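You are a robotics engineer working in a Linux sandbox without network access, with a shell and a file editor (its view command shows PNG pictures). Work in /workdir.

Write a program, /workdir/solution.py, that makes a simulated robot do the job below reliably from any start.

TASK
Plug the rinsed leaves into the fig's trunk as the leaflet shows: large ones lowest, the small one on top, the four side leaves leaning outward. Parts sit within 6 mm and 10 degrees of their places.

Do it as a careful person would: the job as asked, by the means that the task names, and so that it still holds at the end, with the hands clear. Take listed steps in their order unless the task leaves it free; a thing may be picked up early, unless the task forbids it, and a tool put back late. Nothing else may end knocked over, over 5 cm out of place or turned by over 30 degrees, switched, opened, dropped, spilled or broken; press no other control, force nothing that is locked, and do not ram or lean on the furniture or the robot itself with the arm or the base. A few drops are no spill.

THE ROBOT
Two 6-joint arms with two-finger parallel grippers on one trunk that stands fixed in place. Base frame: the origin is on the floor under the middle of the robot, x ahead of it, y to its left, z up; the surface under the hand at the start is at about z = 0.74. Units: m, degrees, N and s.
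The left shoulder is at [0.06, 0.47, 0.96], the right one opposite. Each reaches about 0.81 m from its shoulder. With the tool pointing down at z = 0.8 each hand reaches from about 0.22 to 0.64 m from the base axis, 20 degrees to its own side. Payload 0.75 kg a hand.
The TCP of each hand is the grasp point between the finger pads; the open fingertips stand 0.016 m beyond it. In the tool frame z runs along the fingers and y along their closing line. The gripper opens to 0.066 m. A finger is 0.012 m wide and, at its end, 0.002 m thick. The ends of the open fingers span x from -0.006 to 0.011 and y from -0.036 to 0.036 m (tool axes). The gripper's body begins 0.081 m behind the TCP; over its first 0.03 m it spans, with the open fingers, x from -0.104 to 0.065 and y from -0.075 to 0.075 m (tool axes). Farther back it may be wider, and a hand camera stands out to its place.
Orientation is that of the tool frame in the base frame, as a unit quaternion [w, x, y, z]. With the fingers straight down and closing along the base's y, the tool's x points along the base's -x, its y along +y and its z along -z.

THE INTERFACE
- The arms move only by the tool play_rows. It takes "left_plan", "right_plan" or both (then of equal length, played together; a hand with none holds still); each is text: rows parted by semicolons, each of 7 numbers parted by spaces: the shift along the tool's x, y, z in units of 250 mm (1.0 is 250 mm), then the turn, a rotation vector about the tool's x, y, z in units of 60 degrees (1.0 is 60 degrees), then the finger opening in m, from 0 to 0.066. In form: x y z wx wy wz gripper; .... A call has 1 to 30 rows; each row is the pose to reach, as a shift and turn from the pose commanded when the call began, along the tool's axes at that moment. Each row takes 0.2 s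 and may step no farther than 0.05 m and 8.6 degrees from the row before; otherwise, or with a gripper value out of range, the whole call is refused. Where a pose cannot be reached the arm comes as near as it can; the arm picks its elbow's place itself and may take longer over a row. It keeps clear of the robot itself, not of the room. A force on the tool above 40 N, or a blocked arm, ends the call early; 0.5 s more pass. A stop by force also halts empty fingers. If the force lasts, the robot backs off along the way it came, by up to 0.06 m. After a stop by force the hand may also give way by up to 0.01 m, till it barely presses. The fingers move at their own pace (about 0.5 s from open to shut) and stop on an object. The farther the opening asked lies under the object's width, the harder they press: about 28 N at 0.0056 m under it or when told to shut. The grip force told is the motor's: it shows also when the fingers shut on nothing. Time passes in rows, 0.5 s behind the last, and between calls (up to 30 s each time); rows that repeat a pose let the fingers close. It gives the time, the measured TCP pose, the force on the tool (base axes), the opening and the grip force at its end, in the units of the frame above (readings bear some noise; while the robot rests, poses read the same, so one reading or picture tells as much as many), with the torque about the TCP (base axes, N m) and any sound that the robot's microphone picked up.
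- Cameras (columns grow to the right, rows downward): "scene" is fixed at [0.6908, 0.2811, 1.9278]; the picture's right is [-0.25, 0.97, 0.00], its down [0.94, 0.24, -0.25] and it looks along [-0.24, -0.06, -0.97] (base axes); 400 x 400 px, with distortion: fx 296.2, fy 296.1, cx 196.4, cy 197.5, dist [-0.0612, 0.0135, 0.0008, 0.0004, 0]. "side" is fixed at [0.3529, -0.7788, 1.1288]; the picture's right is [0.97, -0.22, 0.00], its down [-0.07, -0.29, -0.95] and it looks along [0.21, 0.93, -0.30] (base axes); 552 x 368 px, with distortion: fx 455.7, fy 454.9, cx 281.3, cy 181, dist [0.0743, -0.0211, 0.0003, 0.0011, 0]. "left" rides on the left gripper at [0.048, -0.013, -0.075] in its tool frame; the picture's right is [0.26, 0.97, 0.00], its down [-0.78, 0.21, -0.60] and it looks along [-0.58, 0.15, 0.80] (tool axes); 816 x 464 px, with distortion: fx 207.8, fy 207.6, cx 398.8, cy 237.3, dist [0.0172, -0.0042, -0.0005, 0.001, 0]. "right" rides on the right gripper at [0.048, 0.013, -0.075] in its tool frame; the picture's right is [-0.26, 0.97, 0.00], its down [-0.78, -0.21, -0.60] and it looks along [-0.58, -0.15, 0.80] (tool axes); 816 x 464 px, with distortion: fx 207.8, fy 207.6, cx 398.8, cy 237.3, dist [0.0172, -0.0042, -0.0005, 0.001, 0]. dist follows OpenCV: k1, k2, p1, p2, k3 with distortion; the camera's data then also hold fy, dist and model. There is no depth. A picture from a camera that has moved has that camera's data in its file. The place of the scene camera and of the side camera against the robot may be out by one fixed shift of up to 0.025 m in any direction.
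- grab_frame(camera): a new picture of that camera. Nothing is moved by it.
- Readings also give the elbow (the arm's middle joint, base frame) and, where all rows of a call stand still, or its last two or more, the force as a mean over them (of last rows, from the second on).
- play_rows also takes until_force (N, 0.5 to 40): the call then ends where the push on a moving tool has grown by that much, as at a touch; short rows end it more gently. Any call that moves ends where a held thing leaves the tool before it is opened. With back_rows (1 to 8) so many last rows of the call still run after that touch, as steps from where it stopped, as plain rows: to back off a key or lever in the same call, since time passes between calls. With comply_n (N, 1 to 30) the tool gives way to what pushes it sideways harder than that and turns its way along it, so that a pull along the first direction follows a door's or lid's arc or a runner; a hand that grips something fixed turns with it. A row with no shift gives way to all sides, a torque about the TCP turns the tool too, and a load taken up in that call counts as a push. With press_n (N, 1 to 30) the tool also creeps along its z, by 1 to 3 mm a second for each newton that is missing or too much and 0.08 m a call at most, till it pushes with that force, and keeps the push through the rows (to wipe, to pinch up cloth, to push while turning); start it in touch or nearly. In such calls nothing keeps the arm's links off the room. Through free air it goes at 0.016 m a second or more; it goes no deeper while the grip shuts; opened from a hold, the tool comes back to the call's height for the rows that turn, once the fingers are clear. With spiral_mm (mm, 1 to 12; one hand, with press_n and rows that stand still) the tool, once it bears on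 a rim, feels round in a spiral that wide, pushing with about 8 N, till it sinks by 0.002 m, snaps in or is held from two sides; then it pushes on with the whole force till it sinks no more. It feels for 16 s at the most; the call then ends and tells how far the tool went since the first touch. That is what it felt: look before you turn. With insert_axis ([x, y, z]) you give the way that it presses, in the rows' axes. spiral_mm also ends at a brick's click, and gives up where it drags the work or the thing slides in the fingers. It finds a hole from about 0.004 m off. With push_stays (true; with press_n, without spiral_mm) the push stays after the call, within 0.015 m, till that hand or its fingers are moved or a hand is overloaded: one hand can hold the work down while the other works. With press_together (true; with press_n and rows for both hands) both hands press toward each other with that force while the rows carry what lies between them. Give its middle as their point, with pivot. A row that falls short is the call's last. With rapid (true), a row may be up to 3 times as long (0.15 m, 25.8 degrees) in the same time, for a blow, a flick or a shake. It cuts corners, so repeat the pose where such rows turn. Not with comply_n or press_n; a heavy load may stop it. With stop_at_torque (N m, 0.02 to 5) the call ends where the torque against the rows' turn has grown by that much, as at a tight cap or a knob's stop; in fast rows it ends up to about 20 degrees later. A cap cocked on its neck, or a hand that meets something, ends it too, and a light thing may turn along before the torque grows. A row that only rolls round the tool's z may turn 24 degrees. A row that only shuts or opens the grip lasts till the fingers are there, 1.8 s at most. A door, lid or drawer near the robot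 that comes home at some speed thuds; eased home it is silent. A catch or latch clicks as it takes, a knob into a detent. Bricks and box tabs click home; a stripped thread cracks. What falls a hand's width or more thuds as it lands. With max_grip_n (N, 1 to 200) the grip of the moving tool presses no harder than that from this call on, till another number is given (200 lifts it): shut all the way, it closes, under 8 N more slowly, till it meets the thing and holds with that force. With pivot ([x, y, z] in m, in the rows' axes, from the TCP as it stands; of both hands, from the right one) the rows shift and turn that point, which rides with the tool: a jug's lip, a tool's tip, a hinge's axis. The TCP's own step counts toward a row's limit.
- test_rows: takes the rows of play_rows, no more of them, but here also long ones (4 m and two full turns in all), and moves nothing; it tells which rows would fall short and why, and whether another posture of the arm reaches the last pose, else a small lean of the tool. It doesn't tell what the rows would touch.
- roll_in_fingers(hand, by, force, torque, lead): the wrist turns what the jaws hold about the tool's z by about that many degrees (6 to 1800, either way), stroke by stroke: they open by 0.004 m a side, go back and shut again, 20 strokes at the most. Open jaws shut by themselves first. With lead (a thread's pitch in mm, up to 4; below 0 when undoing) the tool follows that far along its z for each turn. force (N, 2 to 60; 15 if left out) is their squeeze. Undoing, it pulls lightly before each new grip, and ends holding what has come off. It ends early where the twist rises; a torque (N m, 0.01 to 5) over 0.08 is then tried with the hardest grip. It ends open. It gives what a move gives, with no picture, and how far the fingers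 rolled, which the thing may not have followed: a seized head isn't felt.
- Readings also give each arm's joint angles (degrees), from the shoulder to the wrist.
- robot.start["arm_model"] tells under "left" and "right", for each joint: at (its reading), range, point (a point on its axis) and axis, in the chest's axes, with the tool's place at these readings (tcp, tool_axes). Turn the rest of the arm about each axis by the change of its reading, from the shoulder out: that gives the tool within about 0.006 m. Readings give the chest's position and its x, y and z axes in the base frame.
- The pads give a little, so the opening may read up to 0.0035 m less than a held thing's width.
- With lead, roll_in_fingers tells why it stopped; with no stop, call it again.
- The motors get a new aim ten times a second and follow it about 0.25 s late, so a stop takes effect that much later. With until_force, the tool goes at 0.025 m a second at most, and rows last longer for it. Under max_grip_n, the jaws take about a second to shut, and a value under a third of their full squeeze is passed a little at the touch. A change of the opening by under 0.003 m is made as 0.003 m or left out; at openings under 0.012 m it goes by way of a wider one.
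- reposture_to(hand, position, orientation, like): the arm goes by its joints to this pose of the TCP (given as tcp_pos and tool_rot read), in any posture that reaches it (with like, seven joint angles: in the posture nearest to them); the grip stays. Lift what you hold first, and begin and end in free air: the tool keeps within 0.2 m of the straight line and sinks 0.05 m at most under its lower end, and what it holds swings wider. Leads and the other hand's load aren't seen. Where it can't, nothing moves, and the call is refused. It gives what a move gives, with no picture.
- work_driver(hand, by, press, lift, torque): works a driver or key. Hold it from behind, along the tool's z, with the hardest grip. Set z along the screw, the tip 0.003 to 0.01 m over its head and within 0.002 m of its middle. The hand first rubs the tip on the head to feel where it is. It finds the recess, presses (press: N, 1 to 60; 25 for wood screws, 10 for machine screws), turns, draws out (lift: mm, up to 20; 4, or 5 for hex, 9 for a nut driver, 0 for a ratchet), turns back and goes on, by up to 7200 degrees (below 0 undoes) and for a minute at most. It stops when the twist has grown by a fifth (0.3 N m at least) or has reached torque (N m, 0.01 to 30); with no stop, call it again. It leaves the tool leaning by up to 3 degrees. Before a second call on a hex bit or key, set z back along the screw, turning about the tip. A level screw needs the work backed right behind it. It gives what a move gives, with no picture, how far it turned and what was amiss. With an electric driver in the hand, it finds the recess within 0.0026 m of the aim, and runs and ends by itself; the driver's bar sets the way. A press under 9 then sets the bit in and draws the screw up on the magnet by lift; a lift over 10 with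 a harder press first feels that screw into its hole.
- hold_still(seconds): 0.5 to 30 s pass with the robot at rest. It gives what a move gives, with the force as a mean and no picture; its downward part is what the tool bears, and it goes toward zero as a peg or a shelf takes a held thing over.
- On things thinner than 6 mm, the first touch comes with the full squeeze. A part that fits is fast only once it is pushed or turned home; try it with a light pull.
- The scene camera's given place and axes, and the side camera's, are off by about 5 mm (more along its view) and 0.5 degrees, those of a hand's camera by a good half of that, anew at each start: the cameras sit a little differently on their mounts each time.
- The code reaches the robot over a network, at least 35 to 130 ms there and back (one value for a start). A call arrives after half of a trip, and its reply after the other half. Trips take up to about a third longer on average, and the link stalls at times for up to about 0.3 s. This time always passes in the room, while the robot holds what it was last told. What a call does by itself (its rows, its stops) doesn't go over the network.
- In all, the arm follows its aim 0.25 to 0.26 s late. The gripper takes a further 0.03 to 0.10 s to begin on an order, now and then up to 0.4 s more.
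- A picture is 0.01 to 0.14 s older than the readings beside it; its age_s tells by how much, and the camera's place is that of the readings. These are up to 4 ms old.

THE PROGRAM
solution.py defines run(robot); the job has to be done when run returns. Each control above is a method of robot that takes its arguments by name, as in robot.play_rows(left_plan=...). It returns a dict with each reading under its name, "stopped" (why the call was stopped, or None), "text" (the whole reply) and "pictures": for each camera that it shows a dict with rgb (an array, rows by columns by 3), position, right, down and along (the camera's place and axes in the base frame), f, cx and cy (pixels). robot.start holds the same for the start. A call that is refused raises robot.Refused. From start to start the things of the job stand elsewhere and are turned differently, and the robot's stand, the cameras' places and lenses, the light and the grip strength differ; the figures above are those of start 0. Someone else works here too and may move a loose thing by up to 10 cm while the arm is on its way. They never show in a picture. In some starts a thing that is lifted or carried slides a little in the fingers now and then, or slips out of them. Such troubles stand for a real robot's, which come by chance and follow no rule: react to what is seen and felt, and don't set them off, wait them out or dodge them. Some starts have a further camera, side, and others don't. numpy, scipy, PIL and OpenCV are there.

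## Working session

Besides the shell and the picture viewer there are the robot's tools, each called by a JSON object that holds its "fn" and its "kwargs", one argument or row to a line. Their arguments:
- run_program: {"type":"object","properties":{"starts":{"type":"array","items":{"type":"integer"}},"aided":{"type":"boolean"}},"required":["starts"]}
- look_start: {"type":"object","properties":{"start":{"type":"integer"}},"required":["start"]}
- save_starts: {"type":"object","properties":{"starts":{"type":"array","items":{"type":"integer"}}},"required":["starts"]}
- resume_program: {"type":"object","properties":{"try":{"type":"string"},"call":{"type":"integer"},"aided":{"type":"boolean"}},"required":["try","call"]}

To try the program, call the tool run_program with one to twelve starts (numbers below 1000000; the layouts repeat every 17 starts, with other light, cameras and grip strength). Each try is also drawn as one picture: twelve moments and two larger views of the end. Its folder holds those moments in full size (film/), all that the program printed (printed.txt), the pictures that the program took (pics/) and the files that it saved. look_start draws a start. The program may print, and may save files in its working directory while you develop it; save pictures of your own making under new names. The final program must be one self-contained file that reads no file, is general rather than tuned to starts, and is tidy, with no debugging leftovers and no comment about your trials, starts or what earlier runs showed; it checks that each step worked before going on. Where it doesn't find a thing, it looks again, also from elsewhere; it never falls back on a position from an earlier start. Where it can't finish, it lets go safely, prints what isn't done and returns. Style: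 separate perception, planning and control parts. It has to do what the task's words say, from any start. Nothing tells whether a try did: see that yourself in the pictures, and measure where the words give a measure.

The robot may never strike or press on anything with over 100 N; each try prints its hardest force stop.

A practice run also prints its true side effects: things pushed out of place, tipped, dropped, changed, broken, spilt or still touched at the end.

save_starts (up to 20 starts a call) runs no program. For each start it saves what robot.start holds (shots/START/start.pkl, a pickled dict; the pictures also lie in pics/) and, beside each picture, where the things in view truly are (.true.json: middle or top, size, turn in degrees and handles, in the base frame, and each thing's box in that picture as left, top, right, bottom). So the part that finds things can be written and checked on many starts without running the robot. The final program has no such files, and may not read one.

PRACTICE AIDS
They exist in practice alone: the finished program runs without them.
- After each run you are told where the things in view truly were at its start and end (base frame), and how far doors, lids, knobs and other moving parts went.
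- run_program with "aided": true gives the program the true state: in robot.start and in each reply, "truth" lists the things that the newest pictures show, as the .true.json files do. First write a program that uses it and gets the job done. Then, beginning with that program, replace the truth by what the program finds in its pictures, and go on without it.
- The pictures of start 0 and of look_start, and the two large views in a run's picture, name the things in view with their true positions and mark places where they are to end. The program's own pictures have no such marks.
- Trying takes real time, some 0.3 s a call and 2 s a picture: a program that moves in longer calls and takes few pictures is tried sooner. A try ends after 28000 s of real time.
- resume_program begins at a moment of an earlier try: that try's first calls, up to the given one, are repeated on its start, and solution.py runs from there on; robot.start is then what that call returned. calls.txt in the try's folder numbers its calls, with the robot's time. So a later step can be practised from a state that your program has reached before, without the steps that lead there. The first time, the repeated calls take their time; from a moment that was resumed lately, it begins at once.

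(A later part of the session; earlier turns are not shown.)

```bash
cd /workdir; cat src/c_vision.py src/d_world.py
```

```text
# ==================================================================== perception: fitting a shape to a picture

class Picture:
    """A camera's picture, with the edges in it sorted by their direction and by the colour on their inner side."""

    TURNS = 12

    def __init__(self, data):
        self.image = data["rgb"].astype(np.float32)
        self.size = np.array(self.image.shape[1::-1])
        self.focal, self.centre = np.array([data["f"], data.get("fy", data["f"])]), np.array([data["cx"], data["cy"]])
        self.distortion = data.get("dist", np.zeros(5))
        u, _, v = np.linalg.svd(np.c_[data["right"], data["down"], data["along"]])
        self.pose = pose(data["position"], u @ v)
        self.maps = {}

    def pixels(self, points):
        depth = np.maximum(points[..., 2], MM)
        x, y = points[..., 0] / depth, points[..., 1] / depth
        r = np.minimum(x * x + y * y, 5.5)
        k1, k2, p1, p2, k3 = self.distortion
        gain = 1 + r * (k1 + r * (k2 + r * k3))
        return np.stack([x * gain + 2 * p1 * x * y + p2 * (r + 2 * x * x),
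                         y * gain + 2 * p2 * x * y + p1 * (r + 2 * y * y)], -1) * self.focal + self.centre

    def colours(self, pixels):
        pixels = pixels.astype(np.float32)
        return cv2.remap(self.image, pixels[..., 0], pixels[..., 1], cv2.INTER_LINEAR, borderMode=cv2.BORDER_REPLICATE)

    @staticmethod
    def greenness(colour):
        red, green, blue = np.moveaxis(colour, -1, 0)
        return (green - red + 0.25 * (green - blue)) / (green + red + 20)

    @staticmethod
    def likeness(tone, inner, outer):
        """How well the colours on both sides of an edge suit the outline of a part with this tone, from 0 to 1."""
        if tone in (SHOOT, BLADE):
            green = Picture.greenness(inner)
            lead = green - Picture.greenness(outer)
            plain = np.minimum(green - 0.01, lead + 0.03 if tone == BLADE else 1)
            value = np.maximum(plain, np.minimum(green + 0.035, lead - 0.015)) / 0.06
        elif tone == BLACK:
            value = np.minimum((outer - inner).mean(-1) / 6, (140 - inner.mean(-1)) / 50)
        elif tone == CLAY:
            red, beside = ((c[..., 0] - c[..., 1]) / (c[..., 0] + c[..., 1] + 10) for c in (inner, outer))
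            value = np.maximum(red - 0.14, np.minimum(red - 0.1, red - beside + 0.02)) / 0.08
        else:
            value = (inner[..., 0] - inner[..., 2]) / (inner[..., 0] + inner[..., 2] + 10) / 0.08
        return np.clip(value, 0, 1)

    def contours(self):
        """The edge pixels, the directions of their normals, and the colours behind and before them."""
        smooth = cv2.GaussianBlur(self.image, (0, 0), 0.7)
        red, green, blue = np.moveaxis(np.log(smooth + 25), -1, 0)
        layers = np.stack([(red + green + blue) / 3, 1.8 * (red - green), (red + green) / 2 - blue], -1)
        dx, dy = (cv2.Sobel(layers, cv2.CV_32F, *order) for order in ((1, 0), (0, 1)))
        strongest = np.argmax(dx * dx + dy * dy, -1)[..., None]
        dx, dy = (np.take_along_axis(d, strongest, -1)[..., 0] for d in (dx, dy))
        rows, columns = np.nonzero(cv2.Canny(np.int16(1000 * dx), np.int16(1000 * dy), 200, 350, L2gradient=True))
        normals = unit(np.c_[dx[rows, columns], dy[rows, columns]])
        pixels, normals = np.tile(np.c_[columns, rows], (2, 1)), np.r_[normals, -normals]
        inner, outer = (smooth[tuple(np.clip(np.rint(pixels + side * normals), 0, self.size - 1).astype(int).T[::-1])]
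                        for side in (-1.8, 1.8))
        return pixels, bearing(normals.T), inner, outer

    def distances(self, tone):
        """For each direction, a map of the distance to the next such edge of a part with this tone."""
        if tone not in self.maps:
            pixels, angles, inner, outer = self.contours
            suited = self.likeness(tone, inner, outer) > 0.5
            layers = np.ones((self.TURNS, *self.size[::-1]), np.uint8)
            for turn, layer in enumerate(layers):
                chosen = suited & (np.abs(wrap(angles - turn * 2 * np.pi / self.TURNS)) < 27 * DEG)
                layer[pixels[chosen, 1], pixels[chosen, 0]] = 0
                layer[:] = 2 * np.minimum(cv2.distanceTransform(layer, cv2.DIST_L2, 3), 127)
            layers[:, [0, -1]] = layers[:, :, [0, -1]] = 255
            self.maps[tone] = layers
        return self.maps[tone]

    def misses(self, pixels, normals, tones):
        """For sets of outline pixels, the distance from each one to the next edge that suits it."""
        column, row = np.moveaxis(np.clip(np.rint(pixels), 0, self.size - 1).astype(int), -1, 0)
        turn = np.rint(bearing(normals.T) * self.TURNS / (2 * np.pi)).astype(int) % self.TURNS
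        result = np.zeros(row.shape)
        for tone in set(tones):
            chosen = tones == tone
            result[..., chosen] = self.distances(tone)[turn[chosen], row[..., chosen], column[..., chosen]] / 2
        return result

    def snap(self, pixels, normals, tones, reach):
        """Seeks an edge along each normal. Returns how far out it lies, and how sure it is from 0 to 1."""
        steps = np.arange(-reach - 2.5, reach + 2.6, 0.5)
        line, tangents = pixels[:, None] + normals[:, None] * steps[:, None], normals[:, None, ::-1] * [1, -1]
        profile = sum(self.colours(line + tangents * side) for side in (-1.2, 0, 1.2)) / 3
        change, inner, outer, steps = profile[:, 5:-3] - profile[:, 3:-5], profile[:, :-8], profile[:, 8:], steps[4:-4]
        height = np.sqrt(change.mean(-1) ** 2 + 4 * change.var(-1))
        strength = height / ((inner + outer).mean(-1) / 2 + 25)
        for tone in set(tones):
            strength[tones == tone] *= self.likeness(tone, inner[tones == tone], outer[tones == tone])
        before, peak, after = height[:, :-2], height[:, 1:-1], height[:, 2:]
        strength = strength[:, 1:-1] * (peak >= before) * (peak > after)
        offsets = steps[1:-1] + 0.25 * (before - after) / np.minimum(before - 2 * peak + after, -1e-6)
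        best = np.arange(len(pixels)), np.argmax(strength / (strength + 0.12) / (1 + (steps[1:-1] / reach) ** 2), 1)
        return np.clip(offsets[best], -reach, reach), strength[best] ** 2 / (strength[best] ** 2 + 0.04 ** 2)


class Outline:
    """The samples of a shape's outline that a camera should see; T and the other shapes are in the camera's frame."""

    # For each tone: how far the model may be off, and how much a sample counts in the search.
    SLACK = np.array([0, 0.2, 1.2, 0.35, 0.8, 0.5, 0.7]) * MM
    WEIGHT = np.array([0, 1.5, 1, 1, 0.7, 0.5, 0.3])

    def __init__(self, picture, T, shape, others=None, most=300):
        eye = inv(T)[:3, 3]
        points, stretch, one, two = np.moveaxis(shape.edges, 1, 0)
        tones, rays = shape.tones[shape.owners], unit(points - eye)
        facing = np.array([np.sum(rays * one, 1), np.sum(rays * two, 1)])
        crease = (facing.max(0) < -0.15) & (np.sum(one * two, 1) < 0.3) & np.isin(tones, (SHOOT, WOOD))
        seen = apply(T, points)
        pixels = picture.pixels(seen)
        inside = np.all((pixels > 3) & (pixels < picture.size - 4), 1) & (seen[:, 2] > 15 * MM)
        kept = np.flatnonzero(((facing.prod(0) < 0) | crease) & inside & (tones != UNSEEN))
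        spans = length(picture.pixels(apply(T, points[kept] + stretch[kept])) - pixels[kept])
        kept = kept[np.diff(np.floor(np.cumsum(np.r_[0, spans]) / 2.5)) > 0]

        outward = unit(np.cross(rays[kept], stretch[kept]))
        outward *= np.sign(np.sum(outward * (one + two)[kept], 1))[:, None]
        ranges = length(points[kept] - eye)
        beside = points[kept] + outward * (ranges * 1.5 / picture.focal[0])[:, None]
        hits = shape.hits(eye, beside)
        hits[np.arange(len(kept)), shape.owners[kept]] = np.inf
        behind = shape.tones
        if others:
            hits, behind = np.c_[hits, others.hits(np.zeros(3), apply(T, beside))], np.r_[behind, others.tones]
        free = ~np.any((hits < ranges[:, None] + MM) | (np.isfinite(hits) & (behind == tones[kept, None])), 1)
        self.count = free.sum()
        chosen = np.flatnonzero(free)[np.linspace(0, self.count - 1, min(most, self.count)).astype(int)]
        self.picture, self.points, self.tones = picture, points[kept[chosen]], tones[kept[chosen]]
        self.tangents, self.outward = unit(stretch[kept[chosen]]), outward[chosen]
        self.slack = np.hypot(0.35, self.SLACK[self.tones] * picture.focal[0] / ranges[chosen])
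        self.weights = self.WEIGHT[self.tones] / max(self.WEIGHT[self.tones].sum(), 1)

    def project(self, T):
        """The samples' pixels, their outward normals, and how the pixels move with a step of the shape."""
        pixels = self.picture.pixels(apply(T, self.points))
        slopes = np.stack([self.picture.pixels(apply(T, self.points + 1e-5 * e)) - pixels for e in np.eye(3)], -1) / 1e-5
        normals = unit(np.einsum("nij,nj->ni", slopes, self.tangents))[:, ::-1] * [1, -1]
        normals *= np.sign(np.einsum("ni,nij,nj->n", normals, slopes, self.outward))[:, None]
        return pixels, normals, np.concatenate([slopes, np.cross(self.points[:, None], slopes)], -1)

    def scores(self, seen, normals, scale):
        """How well sets of the samples, in the camera's frame, lie on edges; scale is the tolerance in pixels."""
        return 1 / (1 + (self.picture.misses(self.picture.pixels(seen), normals, self.tones) / scale) ** 2) @ self.weights

    def search(self, T, covariance):
        """The likeliest step from T, found by a population of guesses that is narrowed down."""
        _, normals, slopes = self.project(T)
        root = np.linalg.cholesky(covariance)
        _, spread, axes = np.linalg.svd(slopes.reshape(-1, 6) @ root / np.sqrt(len(slopes)), full_matrices=False)
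        guesses = np.r_[np.zeros((1, 6)), RANDOM.normal(size=(1500, 6))]
        for scale in np.geomspace(np.clip(spread[0] / 2, 3, 12), 2, 5):
            steps = guesses @ axes @ root.T
            turns = T[:3, :3] @ Rotation.from_rotvec(steps[:, 3:]).as_matrix()
            seen = self.points @ turns.transpose(0, 2, 1) + apply(T, steps[:, :3])[:, None]
            scores = self.scores(seen, normals, scale) - np.sum(guesses ** 2, 1) / 200
            elite = guesses[np.argsort(-scores)[:24]]
            sizes = np.minimum(0.6 * scale / spread, 0.7) * RANDOM.uniform(0.2, 1, (480, 1))
            guesses = np.r_[elite, np.repeat(elite, 20, 0) + RANDOM.normal(size=(480, 6)) * sizes]
        return steps[np.argmax(scores)]

    def refine(self, T, covariance, step):
        """Draws the outline onto the edges. Returns the step from T, its covariance and the share that fits."""
        prior = np.linalg.inv(covariance)
        for reach in (4, 3, 3, 2, 2, 2):
            pixels, normals, slopes = self.project(T @ nudge(step))
            offsets, sure = self.picture.snap(pixels, normals, self.tones, reach)
            slopes, slack = np.einsum("ni,nij->nj", normals, slopes), np.maximum(self.slack, (reach - 1.5) / 2)
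            weights = sure / (slack ** 2 * (1 + (offsets / (1.5 * slack)) ** 2) ** 2) / 4
            information = prior + slopes.T @ (slopes * weights[:, None])
            step = step + np.linalg.solve(information, slopes.T @ (weights * offsets) - prior @ step)
        return step, np.linalg.inv(information), self.weights @ ((sure > 0.4) & (np.abs(offsets) < 0.6 + self.slack))


# ==================================================================== perception: where everything is

def spread(shift, turn):
    """Six standard deviations, from millimetres and degrees."""
    return np.r_[np.broadcast_to(shift, 3) * MM, np.broadcast_to(turn, 3) * DEG]


def swung(T, swing, roll=0):
    """The pose T of a held leaf after it has swung about the pads and rolled about its stem; in degrees."""
    return pose(PAD, rot(LEFT * swing * DEG)) @ pose(-PAD) @ T @ upright([0, 0, 0], roll * DEG)


class Body:
    """A thing or a frame, with its estimated pose on its parent; without a parent it is in the base frame."""

    def __init__(self, name, shape=None):
        self.name, self.shape = name, shape
        self.parent, self.local, self.slot = None, np.eye(4), None

    @property
    def pose(self):
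        return self.parent.pose @ self.local if self.parent else self.local

    def lineage(self):
        return [self] + (self.parent.lineage() if self.parent else [])

    def basis(self):
        return np.eye(6)

    def shift(self, step):
        self.local = self.local @ nudge(step)


class Linkage(Body):
    """The end of an arm; what is unknown about it are the errors of its joints' readings."""

    def __init__(self, name):
        super().__init__(name + " arm")
        self.chain, self.readings, self.errors = Chain(name), None, np.zeros(6)

    def basis(self):
        return self.chain.jacobian(self.readings + self.errors)

    def shift(self, step):
        self.errors = self.errors + step
        self.local = self.chain.tool(self.readings + self.errors)


class Hand(Body):
    """A gripper on its linkage. Postures are in terms of the joints' readings, poses are true ones."""

    def joints(self, T):
        q = self.parent.chain.joints(T @ inv(self.local))
        return None if q is None else q - self.parent.errors

    def links(self, q):
        """The hand's pose, the elbow and the wrist in a posture."""
        T, _, points = self.parent.chain.links(q + self.parent.errors)
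        return T @ self.local, points[2], points[3]

    def ease(self, poses):
        """1 if the arm passes through these poses with ease; under 0 if it cannot."""
        ease, last = 1, None
        for q in map(self.joints, poses):
            ease = min(ease, self.parent.chain.leeway(q) / (8 * DEG))
            if ease <= 0 or last is not None and np.abs(q - last).max() > 60 * DEG:
                return -1
            last = q
        return ease


class World:
    """The poses of all things, hands and cameras, kept in one Kalman filter and corrected by pictures."""

    FLOOR = np.diag(spread(0.12, 0.1) ** 2)
    JOINT_ERROR = np.array([0.6, 0.8, 0.8, 1.5, 1.5, 2.5]) * DEG

    def __init__(self):
        self.bodies, self.covariance = [], np.zeros((0, 0))
        self.cameras = {name: self.add(Body(name + " camera")) for name in ("scene", *HANDS)}
        self.hands = {name: self.add(Hand(name + " hand")) for name in HANDS}
        for name, hand in self.hands.items():
            linkage = self.add(Linkage(name))
            self.loosen(linkage, self.JOINT_ERROR)
            self.place(hand, linkage, np.eye(4), spread(2, 1.5))
        self.pot = self.add(Body("pot", pot_shape()))
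        self.blocks, self.leaves = [], []
        for name, (half_length, holes) in BLOCKS.items():
            self.blocks.append(self.add(Body(name, block_shape(half_length))))
            for size, hole in holes.items():
                leaf = self.add(Body(f"{size} leaf of the {name}", leaf_shape(size)))
                leaf.size, leaf.parent = size, self.blocks[-1]
                leaf.local = pose([0, hole * MM, BLOCK_TOP], rot(LEFT * 2 * DEG))
                self.leaves.append(leaf)
        self.leaves.sort(key=lambda leaf: list(SEATS).index(leaf.size))
        self.lost = {self.pot, *self.blocks}
        self.limit = np.inf  # how far ahead the hands may go; the leaflet stands beyond

    def add(self, body):
        body.slot = slice(len(self.covariance), len(self.covariance) + 6)
        self.bodies.append(body)
        self.covariance = np.pad(self.covariance, (0, 6))
        return body

    def loosen(self, body, deviations, frame=np.eye(4)):
        """Makes a body's estimate less certain; the deviations apply in a frame that is given in the body's own."""
        self.covariance[body.slot, body.slot] += adjoint(frame) @ np.diag(deviations ** 2) @ adjoint(frame).T

    def place(self, body, parent, local, deviations, frame=np.eye(4)):
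        """Gives a body a fresh estimate on a parent."""
        body.parent, body.local = parent, local
        self.covariance[body.slot] = self.covariance[:, body.slot] = 0
        self.loosen(body, deviations, frame)

    def note_arm(self, name, readings, opening):
        """Follows an arm's readings; its errors drift as its posture changes."""
        hand = self.hands[name]
        linkage = hand.parent
        if linkage.readings is not None:
            way = np.sqrt(min(length(readings - linkage.readings) / (90 * DEG), 1))
            self.loosen(linkage, self.JOINT_ERROR * 0.5 * way)
            self.loosen(hand, spread(2, 0.8) * way)
        linkage.readings, hand.shape = readings, hand_shape(round(opening, 4))
        linkage.shift(0)

    def riders(self, body):
        return [leaf for leaf in self.leaves if leaf.parent is body]

    def holder(self, leaf):
        return next((name for name, hand in self.hands.items() if leaf.parent is hand), None)

    def held(self):
        return next(filter(self.holder, self.leaves), None)

    def seat_of(self, leaf):
        return min(SEATS[leaf.size], key=lambda seat: gap(seat, inv(self.pot.pose) @ leaf.pose)[1])

    def is_seated(self, leaf):
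        shift, turn = gap(self.seat_of(leaf), leaf.local)
        return leaf.parent is self.pot and shift < 3.5 * MM and turn < 8 * DEG

    def lose(self, leaf):
        self.place(leaf, None, leaf.pose, spread(50, 30))
        self.lost.add(leaf)

    def things(self, without=()):
        return [b for b in self.bodies if b.shape and b not in without and not self.lost.intersection(b.lineage())]

    def scenery(self, frame, bodies):
        return Shape.union([body.shape.moved(inv(frame) @ body.pose) for body in bodies])

    def ensemble(self, name, body):
        """A body with the leaves that a camera takes as part of it. From near, the pot's leaves wobble too much."""
        return [body] + (self.riders(body) if body in self.blocks or name == "scene" else [])

    def relation(self, body, frame):
        """How the body's pose in a frame depends on the filter's state, and its covariance."""
        slopes = np.zeros((6, len(self.covariance)))
        for sign, links in ((1, body.lineage()), (-1, frame.lineage())):
            for link in links:
                slopes[:, link.slot] += sign * adjoint(inv(body.pose) @ link.pose) @ link.basis()
        return slopes, slopes @ self.covariance @ slopes.T + self.FLOOR

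    def match(self, name, picture, body):
        """The step that lays the body's outline on the picture, its covariance and support; None if it is hidden."""
        camera, parts = self.cameras[name], self.ensemble(name, body)
        shape, screens = self.scenery(body.pose, parts), self.scenery(camera.pose, self.things(parts))
        T, prior = inv(camera.pose) @ body.pose, self.relation(body, camera)[1]
        if (outline := Outline(picture, T, shape, screens, most=150)).count < 15:
            return None
        step = outline.search(T, prior)
        if (outline := Outline(picture, T @ nudge(step), shape, screens)).count < 15:
            return None
        return outline.refine(T, prior, step)

    def doubts(self, body, afar):
        """What may have befallen a body unseen: its new pose and deviations, and the gain in fit that makes this credible."""
        T, own = body.local, np.eye(4)
        if self.holder(body):
            yield T, [], 0.03
            for swing in (0, 28, -28):
                slid = swung(T, swing)
                play = [(spread([4, 0.4, 4], [1.5, 12, 1.5]), inv(slid) @ pose(PAD)), (spread(0, [0, 0, 4]), own)]
                yield slid, play, 0.15 if swing else 0.1
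        elif body.parent is self.pot:
            yield T, [(spread([0.5, 0.5, 5], 4), own)], 0.12
        elif body.parent:
            yield T, [], 0.12
        elif body in self.leaves:
            yield T, [(spread(4, 10), own)], 0.12
        else:
            for shift, turn, lead in [(6, 4, 0.06), (25, 8, 0.06)] if afar else [(6, 4, 0.12)]:
                yield T, [(spread([shift, shift, 0.3], [0.3, 0.3, turn]), own)], lead

    def fit(self, name, picture, body, least=0.4, afar=False):
        """Corrects the estimates by the body's outline. Returns whether it was there; None if it is hidden.

        A camera that comes from afar also reckons with the body having been moved in the meantime.
        """
        if not (match := self.match(name, picture, body)):
            return None
        expected, leeway = body.pose, 18 * MM + np.sqrt(np.trace(self.covariance[body.slot, body.slot][:2, :2]))
        covariance, best = self.covariance, (self.covariance, body.local)
        for local, play, lead in list(self.doubts(body, afar)):
            if (bar := max(match[2] + lead, 0.6)) < 0.95:
                self.covariance, body.local = covariance.copy(), local
                for deviations, frame in play:
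                    self.loosen(body, deviations, frame)
                if name in HANDS:
                    self.loosen(self.hands[name], spread(2, 1))
                if (wider := self.match(name, picture, body)) and wider[2] > bar:
                    match, best = wider, (self.covariance, body.local)
        self.covariance, body.local = best
        step, posterior, support = match
        slopes, prior = self.relation(body, self.cameras[name])
        if support < least or step @ np.linalg.solve(prior, step) > 40:
            return False
        gain = self.covariance @ slopes.T @ np.linalg.inv(prior)
        self.covariance = self.covariance - gain @ (prior - posterior) @ gain.T
        self.covariance = (self.covariance + self.covariance.T) / 2
        for other in self.bodies:
            other.shift(gain[other.slot] @ step)
        return bool(not afar or body.parent or gap(expected, body.pose)[0] < leeway)

    def seek_in_hand(self, name, picture, leaf):
        """Searches for a held leaf that has slid far in the fingers. Returns whether it was found."""
        def suppose(T):
            self.place(leaf, leaf.parent, T, spread([4, 1, 4], [4, 12, 4]), inv(T) @ pose(PAD))
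            self.loosen(leaf, spread(0, [0, 0, 12]))
            return (self.match(name, picture, leaf) or [0])[-1]

        before = self.covariance.copy(), leaf.local
        guesses = [swung(leaf.local, swing, roll) for swing in range(-84, 85, 28) for roll in range(-50, 51, 25)]
        suppose(max(guesses, key=suppose))
        if not (found := self.fit(name, picture, leaf, 0.75)):
            self.covariance, leaf.local = before
        return bool(found)

    def stand(self, body, T, shift, turn):
        """Gives a body a fresh estimate at rest on the table; the deviations are in millimetres and degrees."""
        if body in self.leaves:
            self.place(body, None, T, spread([shift, shift, 7], turn), inv(T) @ pose(apply(T, body.shape.cloud.mean(0))))
        else:
            self.place(body, None, upright([*T[:2, 3], TABLE], heading(T)), spread([shift, shift, 0.5], [0.3, 0.3, turn]))

    def greenery(self, name, picture):
        """The points over the table at which a picture shows green that no known thing explains, and their clusters."""
        view = self.cameras[name].pose
        points = np.mgrid[0.1:self.limit + 0.05:5 * MM, -0.55:0.55:5 * MM, 0:1][..., 0].T + UP * (TABLE + 15 * MM)
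        seen = apply(inv(view), points)
        pixels = picture.pixels(seen)
        green = np.all((pixels > 0) & (pixels < picture.size), -1) & (seen[..., 2] > 50 * MM)
        green &= picture.greenness(picture.colours(pixels)) > 0.015
        green[green] = np.isinf(self.scenery(view, self.things()).hits(np.zeros(3), seen[green]).min(1))
        density = cv2.GaussianBlur(green.astype(float), (0, 0), 3)
        peaks = (density == cv2.dilate(density, np.ones((15, 15)))) & (density > 0.15)
        return points[green], list(points[peaks][np.argsort(-density[peaks])])

    def guesses(self, name, picture, body, centre, reach):
        """The few poses on the table about a centre that best lay a body's outline on a picture."""
        view, shape = inv(self.cameras[name].pose), self.scenery(body.pose, self.ensemble(name, body))
        centre, leaf = np.r_[centre[:2], TABLE], body in self.leaves
        pitch = max(2 * length(apply(view, centre)) / picture.focal[0], 4 * MM * leaf)
        grid = np.mgrid[-reach[0]:reach[0]:pitch, -reach[1]:reach[1]:pitch, 0:1].reshape(3, -1).T
        rests = lying_poses(body.size, 600, 12 * DEG) if leaf else [upright([0, 0, 0], yaw * DEG) for yaw in range(0, 360, 10)]
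        scored, kept = [], []
        for T in (pose(centre) @ rest for rest in rests):
            if (outline := Outline(picture, view @ T, shape, most=60)).count >= 15:
                seen = apply(view @ T, outline.points) + (grid @ view[:3, :3].T)[:, None]
                scores = outline.scores(seen, outline.project(view @ T)[1], 2.5) - 0.1 * length(grid)
                scored += [(scores[k], pose(grid[k]) @ T) for k in np.argsort(-scores)[:12]]
        for _, T in sorted(scored, key=lambda entry: -entry[0]):
            if len(kept) < (14 if leaf else 8) and not any(np.less(gap(T, t), (25 * MM, 25 * DEG)).all() for t in kept):
                kept.append(T)
        return kept

    def seek(self, name, picture, body, centres, reach, hints=()):
        """Searches the table about these centres for a body that may be turned any way. Returns whether it was found."""
        def merit(T):
            self.stand(body, T, 12, 10)
            step, _, support = self.match(name, picture, body) or (np.zeros(6), None, 0)
            shape = body.shape.moved(T @ nudge(step))
            near = green[length(green - shape.cloud.mean(0)) < 75 * MM]
            return support + 0.5 * np.isfinite(shape.hits(eye, near).min(1)).sum() / (len(near) + 10), T @ nudge(step)

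        self.lost.add(body)
        last, eye, fallen = body.pose, self.cameras[name].pose[:3, 3], body in self.leaves
        green = self.greenery(name, picture)[0] if fallen else np.zeros((0, 3))
        guesses = [T for centre in centres for T in self.guesses(name, picture, body, centre, reach)]
        if checked := [merit(T) for T in [*hints, *guesses]]:
            self.stand(body, max(checked, key=lambda entry: entry[0])[1], 25, 10)
            if self.fit(name, picture, body, 0.68 if fallen else 0.52):
                self.lost.discard(body)
                return True
        self.place(body, None, last, spread(50, 30))
        return False
```

```bash
cd /workdir; cat src/e_plan.py
```

```text
# ==================================================================== planning

NARROW, AJAR, WIDE = 16 * MM, 26 * MM, 58 * MM  # openings of the fingers


def other_hand(name):
    return HANDS[1 - HANDS.index(name)]


def grip(azimuth, pitch, height, roll=0):
    """The tool's pose in the frame of a leaf that it holds at this height; in degrees and millimetres."""
    axes = pointing(azimuth * DEG, pitch * DEG, roll * DEG)
    return pose(UP * height * MM - axes @ PAD, axes)


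def backed(T, way):
    return T @ pose(-UP * way)


def raised(T, way):
    return pose(UP * way) @ T


def blade_of(size):
    cloud = leaf_shape(size).cloud
    return cloud[cloud[:, 2] > STEM + 2 * MM]


DRAWING_GRIPS = [(1 - abs(azimuth) / 300 - abs(pitch - 25) / 100, grip(azimuth, pitch, 14.5))
                 for azimuth in range(-60, 61, 10) for pitch in (20, 25, 32, 40)]
PEG_GRIPS = [[grip(azimuth, -90, height) for azimuth in range(0, 360, 90)] for height in (-12, -15.5)]  # deep, shallow
PLUGGING_GRIPS = [grip(azimuth, pitch, height) for azimuth in np.arange(90, 271, 7.5)
                  for pitch, height in ((0, 15), (8, 14), (16, 14), (45, 19))]
PICKING_GRIPS = {"stem": [grip(azimuth, pitch, 15, roll) for azimuth in range(0, 360, 15)
                          for pitch in (-15, 0, 20, 40, 55) for roll in (0, 180)],
                 "peg": [grip(azimuth, pitch, -11, roll) for azimuth in range(0, 360, 90)
                         for pitch in (-90, -65, -40, -15, 0, 20) for roll in (0, 180)]}
POT_GRIPS = [grip(azimuth, pitch, height) for pitch, height in ((30, 167), (20, 167), (40, 167), (10, 167), (55, 167), (-12, 161))
             for azimuth in range(0, 360, 90)]
POT_PUSHES = [backed(pose([-38 * MM, 0, height * MM], pointing(0, pitch * DEG, roll * DEG)), 16 * MM)
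              for height in (32, 42) for pitch, roll in ((25, 0), (30, 0), (36, 0), (44, 0), (45, 180), (55, 180))]
STANDOFF = 70 * MM


@functools.cache
def surroundings(size):
    """The points of the plant around a socket, in the frame of its seat; the leaves that are in may droop and sway."""
    seat, clouds = SEATS[size][0], [pot_shape().cloud]
    for earlier in ("large",) if size == "large" else ("large", "medium"):
        clouds += [apply(T @ nudge(spread(0, sway)), leaf_shape(earlier).cloud) for T in SEATS[earlier] if T is not seat
                   for sway in (0, [0, 4, 2], [0, 4, -2])]
    return apply(inv(seat), np.vstack(clouds))


def finger_room(size, G):
    """The room that a grip leaves the hand as it brings a leaf over its socket, lets go of it and draws back."""
    going = [inv(backed(G, way * MM)) for way in (0, 10, 25)]
    coming = [inv(backed(raised(G, PEG + rise * MM), way * MM)) for way, rise in ((0, -6), (0, 8), (25, 12), (60, 14))]
    shape = hand_shape(NARROW)
    return min(*(shape.distance(apply(T, surroundings(size))) for T in going + coming),
               *(shape.distance(apply(T, blade_of(size))) + 1.5 * MM for T in going))


@functools.cache
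def plugging_grips(size):
    """The grips that suit a socket of this size, each with its merit."""
    rooms = np.array([finger_room(size, G) for G in PLUGGING_GRIPS])
    return [(merit, G) for merit, G in zip(rooms / rooms.max(), PLUGGING_GRIPS) if merit > 0.55]


class Room:
    """The free space for one arm, with what it holds, among all else that is known."""

    LEVERS = np.array([0.8, 0.8, 0.6, 0.3, 0.35, 0.17])  # about how far the hand or its load swings per radian

    def __init__(self, world, name, opening=None, without=(), extra=()):
        self.hand, other = world.hands[name], world.hands[other_hand(name)]
        self.chain, self.limit = self.hand.parent.chain, world.limit
        loads = [leaf for leaf in world.riders(self.hand) if leaf not in without]
        self.shapes = [self.hand.shape if opening is None else hand_shape(opening)]
        self.shapes += [leaf.shape.moved(leaf.local) for leaf in loads]
        self.hull = np.vstack([shape.cloud[ConvexHull(shape.cloud).vertices] for shape in self.shapes])
        clouds = [apply(body.pose, body.shape.cloud) for body in world.things([self.hand, *loads, *without])]
        if other not in without:
            clouds += [corners(point, 25 * MM) for point in np.linspace(*other.links(other.parent.readings)[1:], 8)]
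        self.cloud = np.vstack([np.zeros((1, 3)), *clouds, *extra])

    def clearance(self, q):
        """The least distance from the hand, its load and the forearm to anything else."""
        T, elbow, wrist = self.hand.links(q)
        x, y, z = apply(T, self.hull).T
        body = min(np.maximum(x - PLATE[0], z - PLATE[1]).min(), min(np.hypot(x, y).min(), length(wrist[:2]) - 35 * MM) - MAST)
        cloud, offsets, forearm = apply(inv(T), self.cloud), self.cloud[::3] - elbow, wrist - elbow
        beside = offsets - np.clip(offsets @ forearm / (forearm @ forearm), 0, 1)[:, None] * forearm
        return min(z.min() - TABLE, self.limit - x.max(), body, length(beside).min() - 35 * MM,
                   *(shape.distance(cloud) for shape in self.shapes))

    def least(self, poses):
        return min(-1 if q is None else self.clearance(q) for q in map(self.hand.joints, poses))

    def route(self, start, goal):
        """Postures that lead from start to goal by straight moves of the joints; None if none are found."""
        ends = [(q, self.clearance(q)) for q in (start, goal)]

        def way(a, b):
            return np.abs(a - b) @ self.LEVERS

        def free_share(a, b):
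            done = share = 0
            while share < 1:
                q = a + (b - a) * share
                spare = self.clearance(q) - min(22 * MM, *(room - 3 * MM + 0.04 * way(q, end) for end, room in ends))
                if spare < 0:
                    return done
                done, share = share, share + (spare + 12 * MM) / max(way(a, b), MM)
            return 1

        def grow(tree, via):
            for path in sorted(tree, key=lambda path: 0.1 * len(path) + way(path[-1], via))[:2]:
                if (share := free_share(path[-1], via)) == 1:
                    tree.append(path + [via])
                    return tree[-1]
                if share * way(path[-1], via) > 50 * MM:
                    tree.append(path + [path[-1] + 0.7 * share * (via - path[-1])])
            return None

        def shortened(path):
            far = next((k for k in range(len(path) - 1, 1, -1) if free_share(path[0], path[k]) == 1), 1)
            return [path[far]] + (shortened(path[far:]) if far < len(path) - 1 else [])

        if free_share(start, goal) == 1:
            return [goal]
        trees = [[start]], [[goal]]
        for width in np.linspace(8, 50, 400) * DEG:
            near = start + (goal - start) * np.clip(RANDOM.uniform(-0.3, 1.3), 0, 1)
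            via = near + width * (RANDOM.normal(size=6) * [0.6, 0.5, 0.5, 1, 1, 1] + [-0.2, -0.7, 0, 0, 0, 0])
            if self.chain.leeway(via) > 0 and self.clearance(via) > 22 * MM:
                out, back = (grow(tree, via) for tree in trees)
                if out and back:
                    return shortened(out + back[-2::-1])
        return None


def best_of(options, rough, fine, most=40):
    """The option with the highest fine merit, and that merit; the cheap rough merit must be an upper bound of it."""
    best = -np.inf, None
    for bound, option in sorted(((rough(option), option) for option in options), key=lambda pair: -pair[0])[:most]:
        if bound <= max(best[0], 0):
            break
        best = max(best, (min(bound, fine(option)), option), key=lambda pair: pair[0])
    return best


def effort(world, name, T):
    """How far the joints of an arm are from the pose T; about 1 for a very long way."""
    hand = world.hands[name]
    q = hand.joints(T)
    return 1 if q is None else np.abs(q - hand.parent.readings) @ Room.LEVERS / 3


def rest_pose(name):
    side = 1 if name == "left" else -1
    return pose([0.27, 0.22 * side, 1.08], pointing(-90 * DEG * side, 10 * DEG))


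def plugging_poses(T):
    """The hand's poses from afar, over the socket, and with the leaf seated."""
    return [backed(raised(T, PEG + 14 * MM), STANDOFF), raised(T, PEG + 5 * MM), T]


def plan_plugging(world, leaf, seats, pot, grips=None, away=None):
    """The merit of the best way to plug a leaf in, with its seat and grip; it ignores collisions if away is None."""
    hand = world.hands[leaf.hand]
    options = [(merit, seat, G) for seat in seats for merit, G in grips or plugging_grips(leaf.size)]
    if away is None:
        return max((min(merit, hand.ease([pot @ seat @ G])) for merit, seat, G in options), default=-1), None
    room = Room(world, leaf.hand, NARROW, [world.pot, *world.hands.values(), *world.riders(world.pot), leaf, *away])
    return best_of(options, lambda o: min(o[0], hand.ease(plugging_poses(pot @ o[1] @ o[2]))),
                   lambda o: room.least(plugging_poses(pot @ o[1] @ o[2])) / (15 * MM))


def grip_merit(world, leaf, seat):
    """How well the grip that a hand has on a leaf serves for plugging it into this seat."""
    G = inv(leaf.local)
    return plan_plugging(world, leaf, [seat], world.pot.pose, [(finger_room(leaf.size, G) / (6 * MM), G)], [])[0]


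def free_seats(world, size):
    return [seat for seat in SEATS[size] if all(gap(seat, leaf.local)[0] > 15 * MM for leaf in world.riders(world.pot))]


def plan_seats(world, leaves, pot, thorough=True):
    """Shares the free seats out among leaves of one size. Returns the least merit and a seat for each leaf."""
    seats = free_seats(world, leaves[0].size)
    gone = world.leaves[:world.leaves.index(leaves[0])]
    merits = [[plan_plugging(world, leaf, [seat], pot, away=gone + leaves[:k] if thorough else None)[0] for seat in seats]
              for k, leaf in enumerate(leaves)]
    merit, order = max((min(row[k] for row, k in zip(merits, order)), order)
                       for order in itertools.permutations(range(len(seats)), len(leaves)))
    return merit, [seats[k] for k in order]


def workability(world, leaves, pot, thorough=True):
    """The least merit of plugging these leaves in, with the pot at this pose."""
    groups = itertools.groupby(leaves, lambda leaf: leaf.size)
    return min((plan_seats(world, list(group), pot, thorough)[0] for _, group in groups), default=1)


def pot_way_is_free(world, start, goal):
    others = [body for body in world.things([world.pot, *world.hands.values()]) if world.pot not in body.lineage()]
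    cloud = np.vstack([apply(body.pose, body.shape.cloud[::4]) for body in others])[:, :2]
    gaps = [length(cloud - point).min() - POT_RADIUS for point in np.linspace(start[:2, 3], goal[:2, 3], 8)]
    return min(gaps) > min(15 * MM, gaps[0] - MM) and gaps[-1] > 15 * MM


def astray(T, home):
    """How far a thing stands from its home, and by how much it is turned."""
    return length((T - home)[:2, 3]), abs(wrap(heading(T) - heading(home)))


def pot_holds(world):
    """The ways in which a free hand can take the pot by its top socket: a merit, the hand's name and the grip."""
    pot, hands, holds = world.pot, world.hands, []
    crown = apply(pot.pose, pot.shape.cloud[pot.shape.cloud[:, 2] < 150 * MM])
    for name in (name for name in HANDS if not world.riders(hands[name])):
        room = Room(world, name, AJAR, [pot, *hands.values()], [crown])
        for G in POT_GRIPS:
            poses = [backed(pot.pose @ G, way) for way in (STANDOFF, 30 * MM, 0)]
            if (ease := hands[name].ease(poses)) > 0 and (spare := room.least(poses)) > 2.5 * MM:
                holds.append((min(ease, 0.5 + spare / (20 * MM)), name, G))
    return holds


def plan_carrying(world, holds, goal):
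    """The best of the holds for carrying the pot to the goal, with its merit."""
    pot, hands = world.pot, world.hands
    rooms = {name: Room(world, name, AJAR, [pot, *hands.values(), *world.riders(pot)]) for name in HANDS}

    def poses(G):
        way = [raised(between(pot.pose, goal, share) @ G, 25 * MM) for share in np.linspace(0, 1, 5)]
        return [pot.pose @ G, *way, goal @ G, backed(goal @ G, STANDOFF)]

    return best_of(holds, lambda o: min(o[0], hands[o[1]].ease(poses(o[2]))), lambda o: rooms[o[1]].least(poses(o[2])) / (10 * MM))


def plan_workplace(world, leaves, home, holds):
    """A pose to carry the pot to, near its home, at which the arms reach the sockets of these leaves."""
    def rough(T):
        distance, turn = astray(T, home)
        reach = max((world.hands[name].ease([T @ G]) for _, name, G in holds), default=0)
        cost = (distance + 0.12 * turn) * (1 if leaves else 8)
        return np.exp(-cost) * min(reach, workability(world, leaves, T, False), 0.9 if leaves else 0.5)

    def fine(T):
        drawings = [plan_drawing(world, leaf, T)[0] for leaf in leaves[:2] if leaf.parent in world.blocks]
        return min(workability(world, leaves, T), plan_carrying(world, holds, T)[0], *drawings)

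    offsets = RANDOM.uniform([-0.2, -0.13, -70 * DEG], [0, 0.15, 70 * DEG], (700, 3))
    offsets *= 1 if leaves else np.linspace(0, 0.8, len(offsets))[:, None]
    places = [upright(home[:3, 3] + [x, y, 0], heading(home) + turn) for x, y, turn in offsets]
    return best_of([T for T in places if pot_way_is_free(world, world.pot.pose, T)], rough, fine)


def plan_push(world, home):
    """A hand, its pose against the pot's wall, and a way to push that brings the pot nearer to its home; or None."""
    pot, hands = world.pot, world.hands
    rooms = {name: Room(world, name, WIDE, [pot, *hands.values()]) for name in HANDS}
    ahead = {name: Room(world, name, WIDE, [pot, *hands.values(), *world.riders(pot)]) for name in HANDS}

    def poses(T, way):
        return [backed(T, STANDOFF), T, pose(way / 2) @ T, pose(way) @ T, backed(pose(way) @ T, STANDOFF)]

    def left(way):
        return max(astray(pose(way) @ pot.pose, home)[0], 20 * MM) / astray(pot.pose, home)[0]

    ways = [rot(UP * turn) @ (home - pot.pose)[:3, 3] * [1, 1, 0] * np.cos(turn) * share
            for turn in np.arange(-45, 46, 15) * DEG for share in (0.9, 0.7, 0.5)]
    options = [(name, upright(pot.pose[:3, 3], bearing(way)) @ G, way) for way in ways for name in HANDS for G in POT_PUSHES
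               if length(way) > 15 * MM and pot_way_is_free(world, pot.pose, pose(way) @ pot.pose)]
    merit, option = best_of(options, lambda o: (1 - left(o[2])) * min(2 * hands[o[0]].ease(poses(*o[1:])), 1),
                            lambda o: min(rooms[o[0]].least(poses(*o[1:])[:2]), ahead[o[0]].least(poses(*o[1:]))) / (12 * MM), 300)
    return option if merit > 0.2 else None


def plan_drawing(world, leaf, pot, seats=()):
    """The grip to draw a leaf out of its block; one that also serves for plugging it into one of the seats is preferred."""
    hand, T = world.hands[leaf.hand], leaf.pose
    wanted = [option for option in plugging_grips(leaf.size) if plan_plugging(world, leaf, seats, pot, [option])[0] > 0.7]
    room = Room(world, leaf.hand, NARROW, [leaf, world.pot, *world.hands.values()],
                [apply(T, blade_of(leaf.size)), apply(pot, world.pot.shape.cloud)])
    return best_of([(1.5 + merit, G) for merit, G in wanted] + DRAWING_GRIPS,
                   lambda o: o[0] * hand.ease([T @ o[1], backed(T @ o[1], STANDOFF), raised(T @ o[1], 40 * MM)]),
                   lambda o: o[0] * min(room.least([backed(T @ o[1], way) for way in (0, 30 * MM, STANDOFF)]) / (4 * MM), 1))


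def plan_picking(world, leaf):
    """A hand and its grip to pick a leaf up, and the hand that can then get at the stem to plug it in."""
    T, hands = leaf.pose, world.hands
    rooms = {name: Room(world, name, NARROW + 4 * MM, [leaf, *hands.values()], [apply(T, blade_of(leaf.size))]) for name in HANDS}
    options = [(merit * RANDOM.uniform(0.8, 1), name, backed(G, way), name if part == "stem" else other_hand(name))
               for name in HANDS for part, grips in PICKING_GRIPS.items() for G in grips
               for merit, way in ((1, 0), (0.6, 3 * MM))]

    def poses(G):
        return [backed(T @ G, STANDOFF), backed(T @ G, 30 * MM), T @ G, raised(T @ G, 50 * MM)]

    def liking(merit, name, G, plugger):
        return merit * (1 - 0.5 * abs((T @ G)[2, 1])) * (1 if plugger == leaf.hand else 0.3)

    return best_of(options, lambda o: liking(*o) * hands[o[1]].ease(poses(o[2])),
                   lambda o: liking(*o) * rooms[o[1]].least(poses(o[2])[:3]) / (6 * MM), len(options))


def plan_shoving(world, leaf):
    """A hand, its pose with the fingertips beside a fallen leaf, and the way to go to shove the leaf to a freer place."""
    hands = world.hands
    beside = {name: Room(world, name, NARROW, hands.values()) for name in HANDS}
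    ahead = {name: Room(world, name, NARROW, [leaf, *hands.values()]) for name in HANDS}
    around, cloud = KDTree(ahead["left"].cloud), apply(leaf.pose, leaf.shape.cloud[::4])

    def freedom(shift):
        x = cloud[:, 0] + shift[0]
        return min(around.query(cloud + shift)[0].min(), x.min() - PLATE[0], world.limit - 0.13 - x.max(), 0.1) / 0.1

    def poses(T, way):
        return [raised(T, STANDOFF), T, pose(way / 2) @ T, pose(way) @ T, raised(pose(way) @ T, STANDOFF)]

    options, present = [], freedom(0 * UP)
    for x, y, _ in apply(leaf.pose, midrib_of(leaf.size, RANDOM.uniform(0, 0.9, 1000))[0] * MM):
        toward, far = rot(UP * RANDOM.uniform(-np.pi, np.pi)) @ AHEAD, RANDOM.uniform(30, 90) * MM
        if freedom(toward * far / 2) > present - 0.05:
            merit = 0.3 + freedom(toward * far) - present
            for azimuth, pitch, roll, run_up in RANDOM.uniform([-180, 40, -180, 30], [180, 90, 180, 70], (3, 4)):
                axes = pointing(azimuth * DEG, pitch * DEG, roll * DEG)
                T = pose([x, y, TABLE + 10 * MM] - toward * run_up * MM - axes @ FINGERTIP, axes)
                options += [(merit, name, T, toward * (far + (run_up - 20) * MM)) for name in HANDS]
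    return best_of(options, lambda o: o[0] * min(2 * hands[o[1]].ease(poses(*o[2:])), 1),
                   lambda o: beside[o[1]].least([o[2]]) > 3 * MM and ahead[o[1]].least(poses(*o[2:])) / (4 * MM), 2000)


def plan_laying(world, leaf):
    """A pose of the hand in which its leaf lies on a free part of the table, or hangs as low over it as can be."""
    name = world.holder(leaf)
    room = Room(world, name)
    options = [pose(RANDOM.uniform([0.3, -0.3, TABLE + 4 * MM], [0.45, 0.3, TABLE + 40 * MM])) @ T @ inv(leaf.local)
               for T in lying_poses(leaf.size, 1500)]
    return best_of(options, lambda T: room.hand.ease([T, raised(T, STANDOFF)]) * (1 + 10 * (TABLE - (T @ leaf.local)[2, 3])),
                   lambda T: room.least([T, raised(T, STANDOFF)]) / (3 * MM), 500)


def sharing(leaf, grips):
    """Those of the grips that leave room for the hand that holds the leaf."""
    holder, taker = hand_shape(NARROW), hand_shape(NARROW + 4 * MM)
    return [G for G in grips if all(holder.distance(apply(leaf.local @ backed(G, way), taker.cloud)) > 2 * MM
                                    for way in (0, 30 * MM))]


def plan_meeting(world, leaf, giver, grips):
    """A pose of a leaf, over free table, at which the other hand can take it; with the best of its grips."""
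    taker, held = other_hand(giver), inv(leaf.local)
    rooms = [Room(world, giver, without=[world.hands[taker]]), Room(world, taker, AJAR, [leaf, world.hands[giver]])]

    def poses(option):
        T, G = option
        return [[T @ held, backed(T @ held, STANDOFF)], [T @ G, backed(T @ G, STANDOFF)]]

    def rough(option):
        mine, yours = poses(option)
        if (ease := world.hands[giver].ease(mine)) < 0.5 or (ease := min(ease, world.hands[taker].ease(yours))) < 0.5:
            return 0
        x, _, z = apply(option[0], leaf.shape.cloud.mean(0))
        risk = z - 0.9 + 3 * max(0.32 - x, 0)
        return ease - risk - 0.5 * (effort(world, giver, mine[0]) + effort(world, taker, yours[0]))

    places = RANDOM.uniform([0.27, -0.08, 0.9], [0.36, 0.08, 1.1], (4000, 3))
    turns = Rotation.random(len(places), RANDOM).as_matrix()
    options = [(pose(p, R), G) for p, R, G in zip(places, turns, itertools.cycle(grips))]
    return best_of(options, rough, lambda o: min(room.least(p) for room, p in zip(rooms, poses(o))) / (35 * MM), 150)


def plan_view(world, name, points, nearest, pitches=(10, 70), across=np.zeros(3)):
    """A pose of the hand from which its camera sees these points, if wanted across another line of sight."""
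    hand, camera, centre = world.hands[name], world.cameras[name], points.mean(0)
    room = Room(world, name, WIDE)
    screens, fingers = world.scenery(np.eye(4), world.things([hand])), hand_shape(WIDE).moved(inv(camera.local))
    options = []
    for azimuth, pitch, roll, far in RANDOM.uniform([-180, pitches[0], -100, 0], [180, pitches[1], 100, 1], (1200, 4)):
        axes = pointing(azimuth * DEG, pitch * DEG, roll * DEG)
        sight = axes @ unit([-0.2, 0, 1])
        merit = 1 - 0.2 * far - 0.7 * abs(sight @ across)
        options.append((merit, pose(centre - sight * (nearest + 0.07 * far) - axes @ camera.local[:3, 3], axes)))

    def fine(option):
        if room.least([option[1]]) < 23 * MM:
            return 0
        eye, seen = apply(option[1], camera.local[:3, 3]), apply(inv(option[1] @ camera.local), points)
        shown = np.isinf(fingers.hits(np.zeros(3), seen).min(1)) & (np.abs(seen[:, 1]) < seen[:, 2])
        return option[0] * np.mean(shown & (screens.hits(eye, points).min(1) > length(points - eye) - 10 * MM))

    merit, option = best_of(options, lambda o: o[0] * hand.ease([o[1]]) - 0.3 * effort(world, name, o[1]), fine, 150)
    return option[1] if merit > 0 else None
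```

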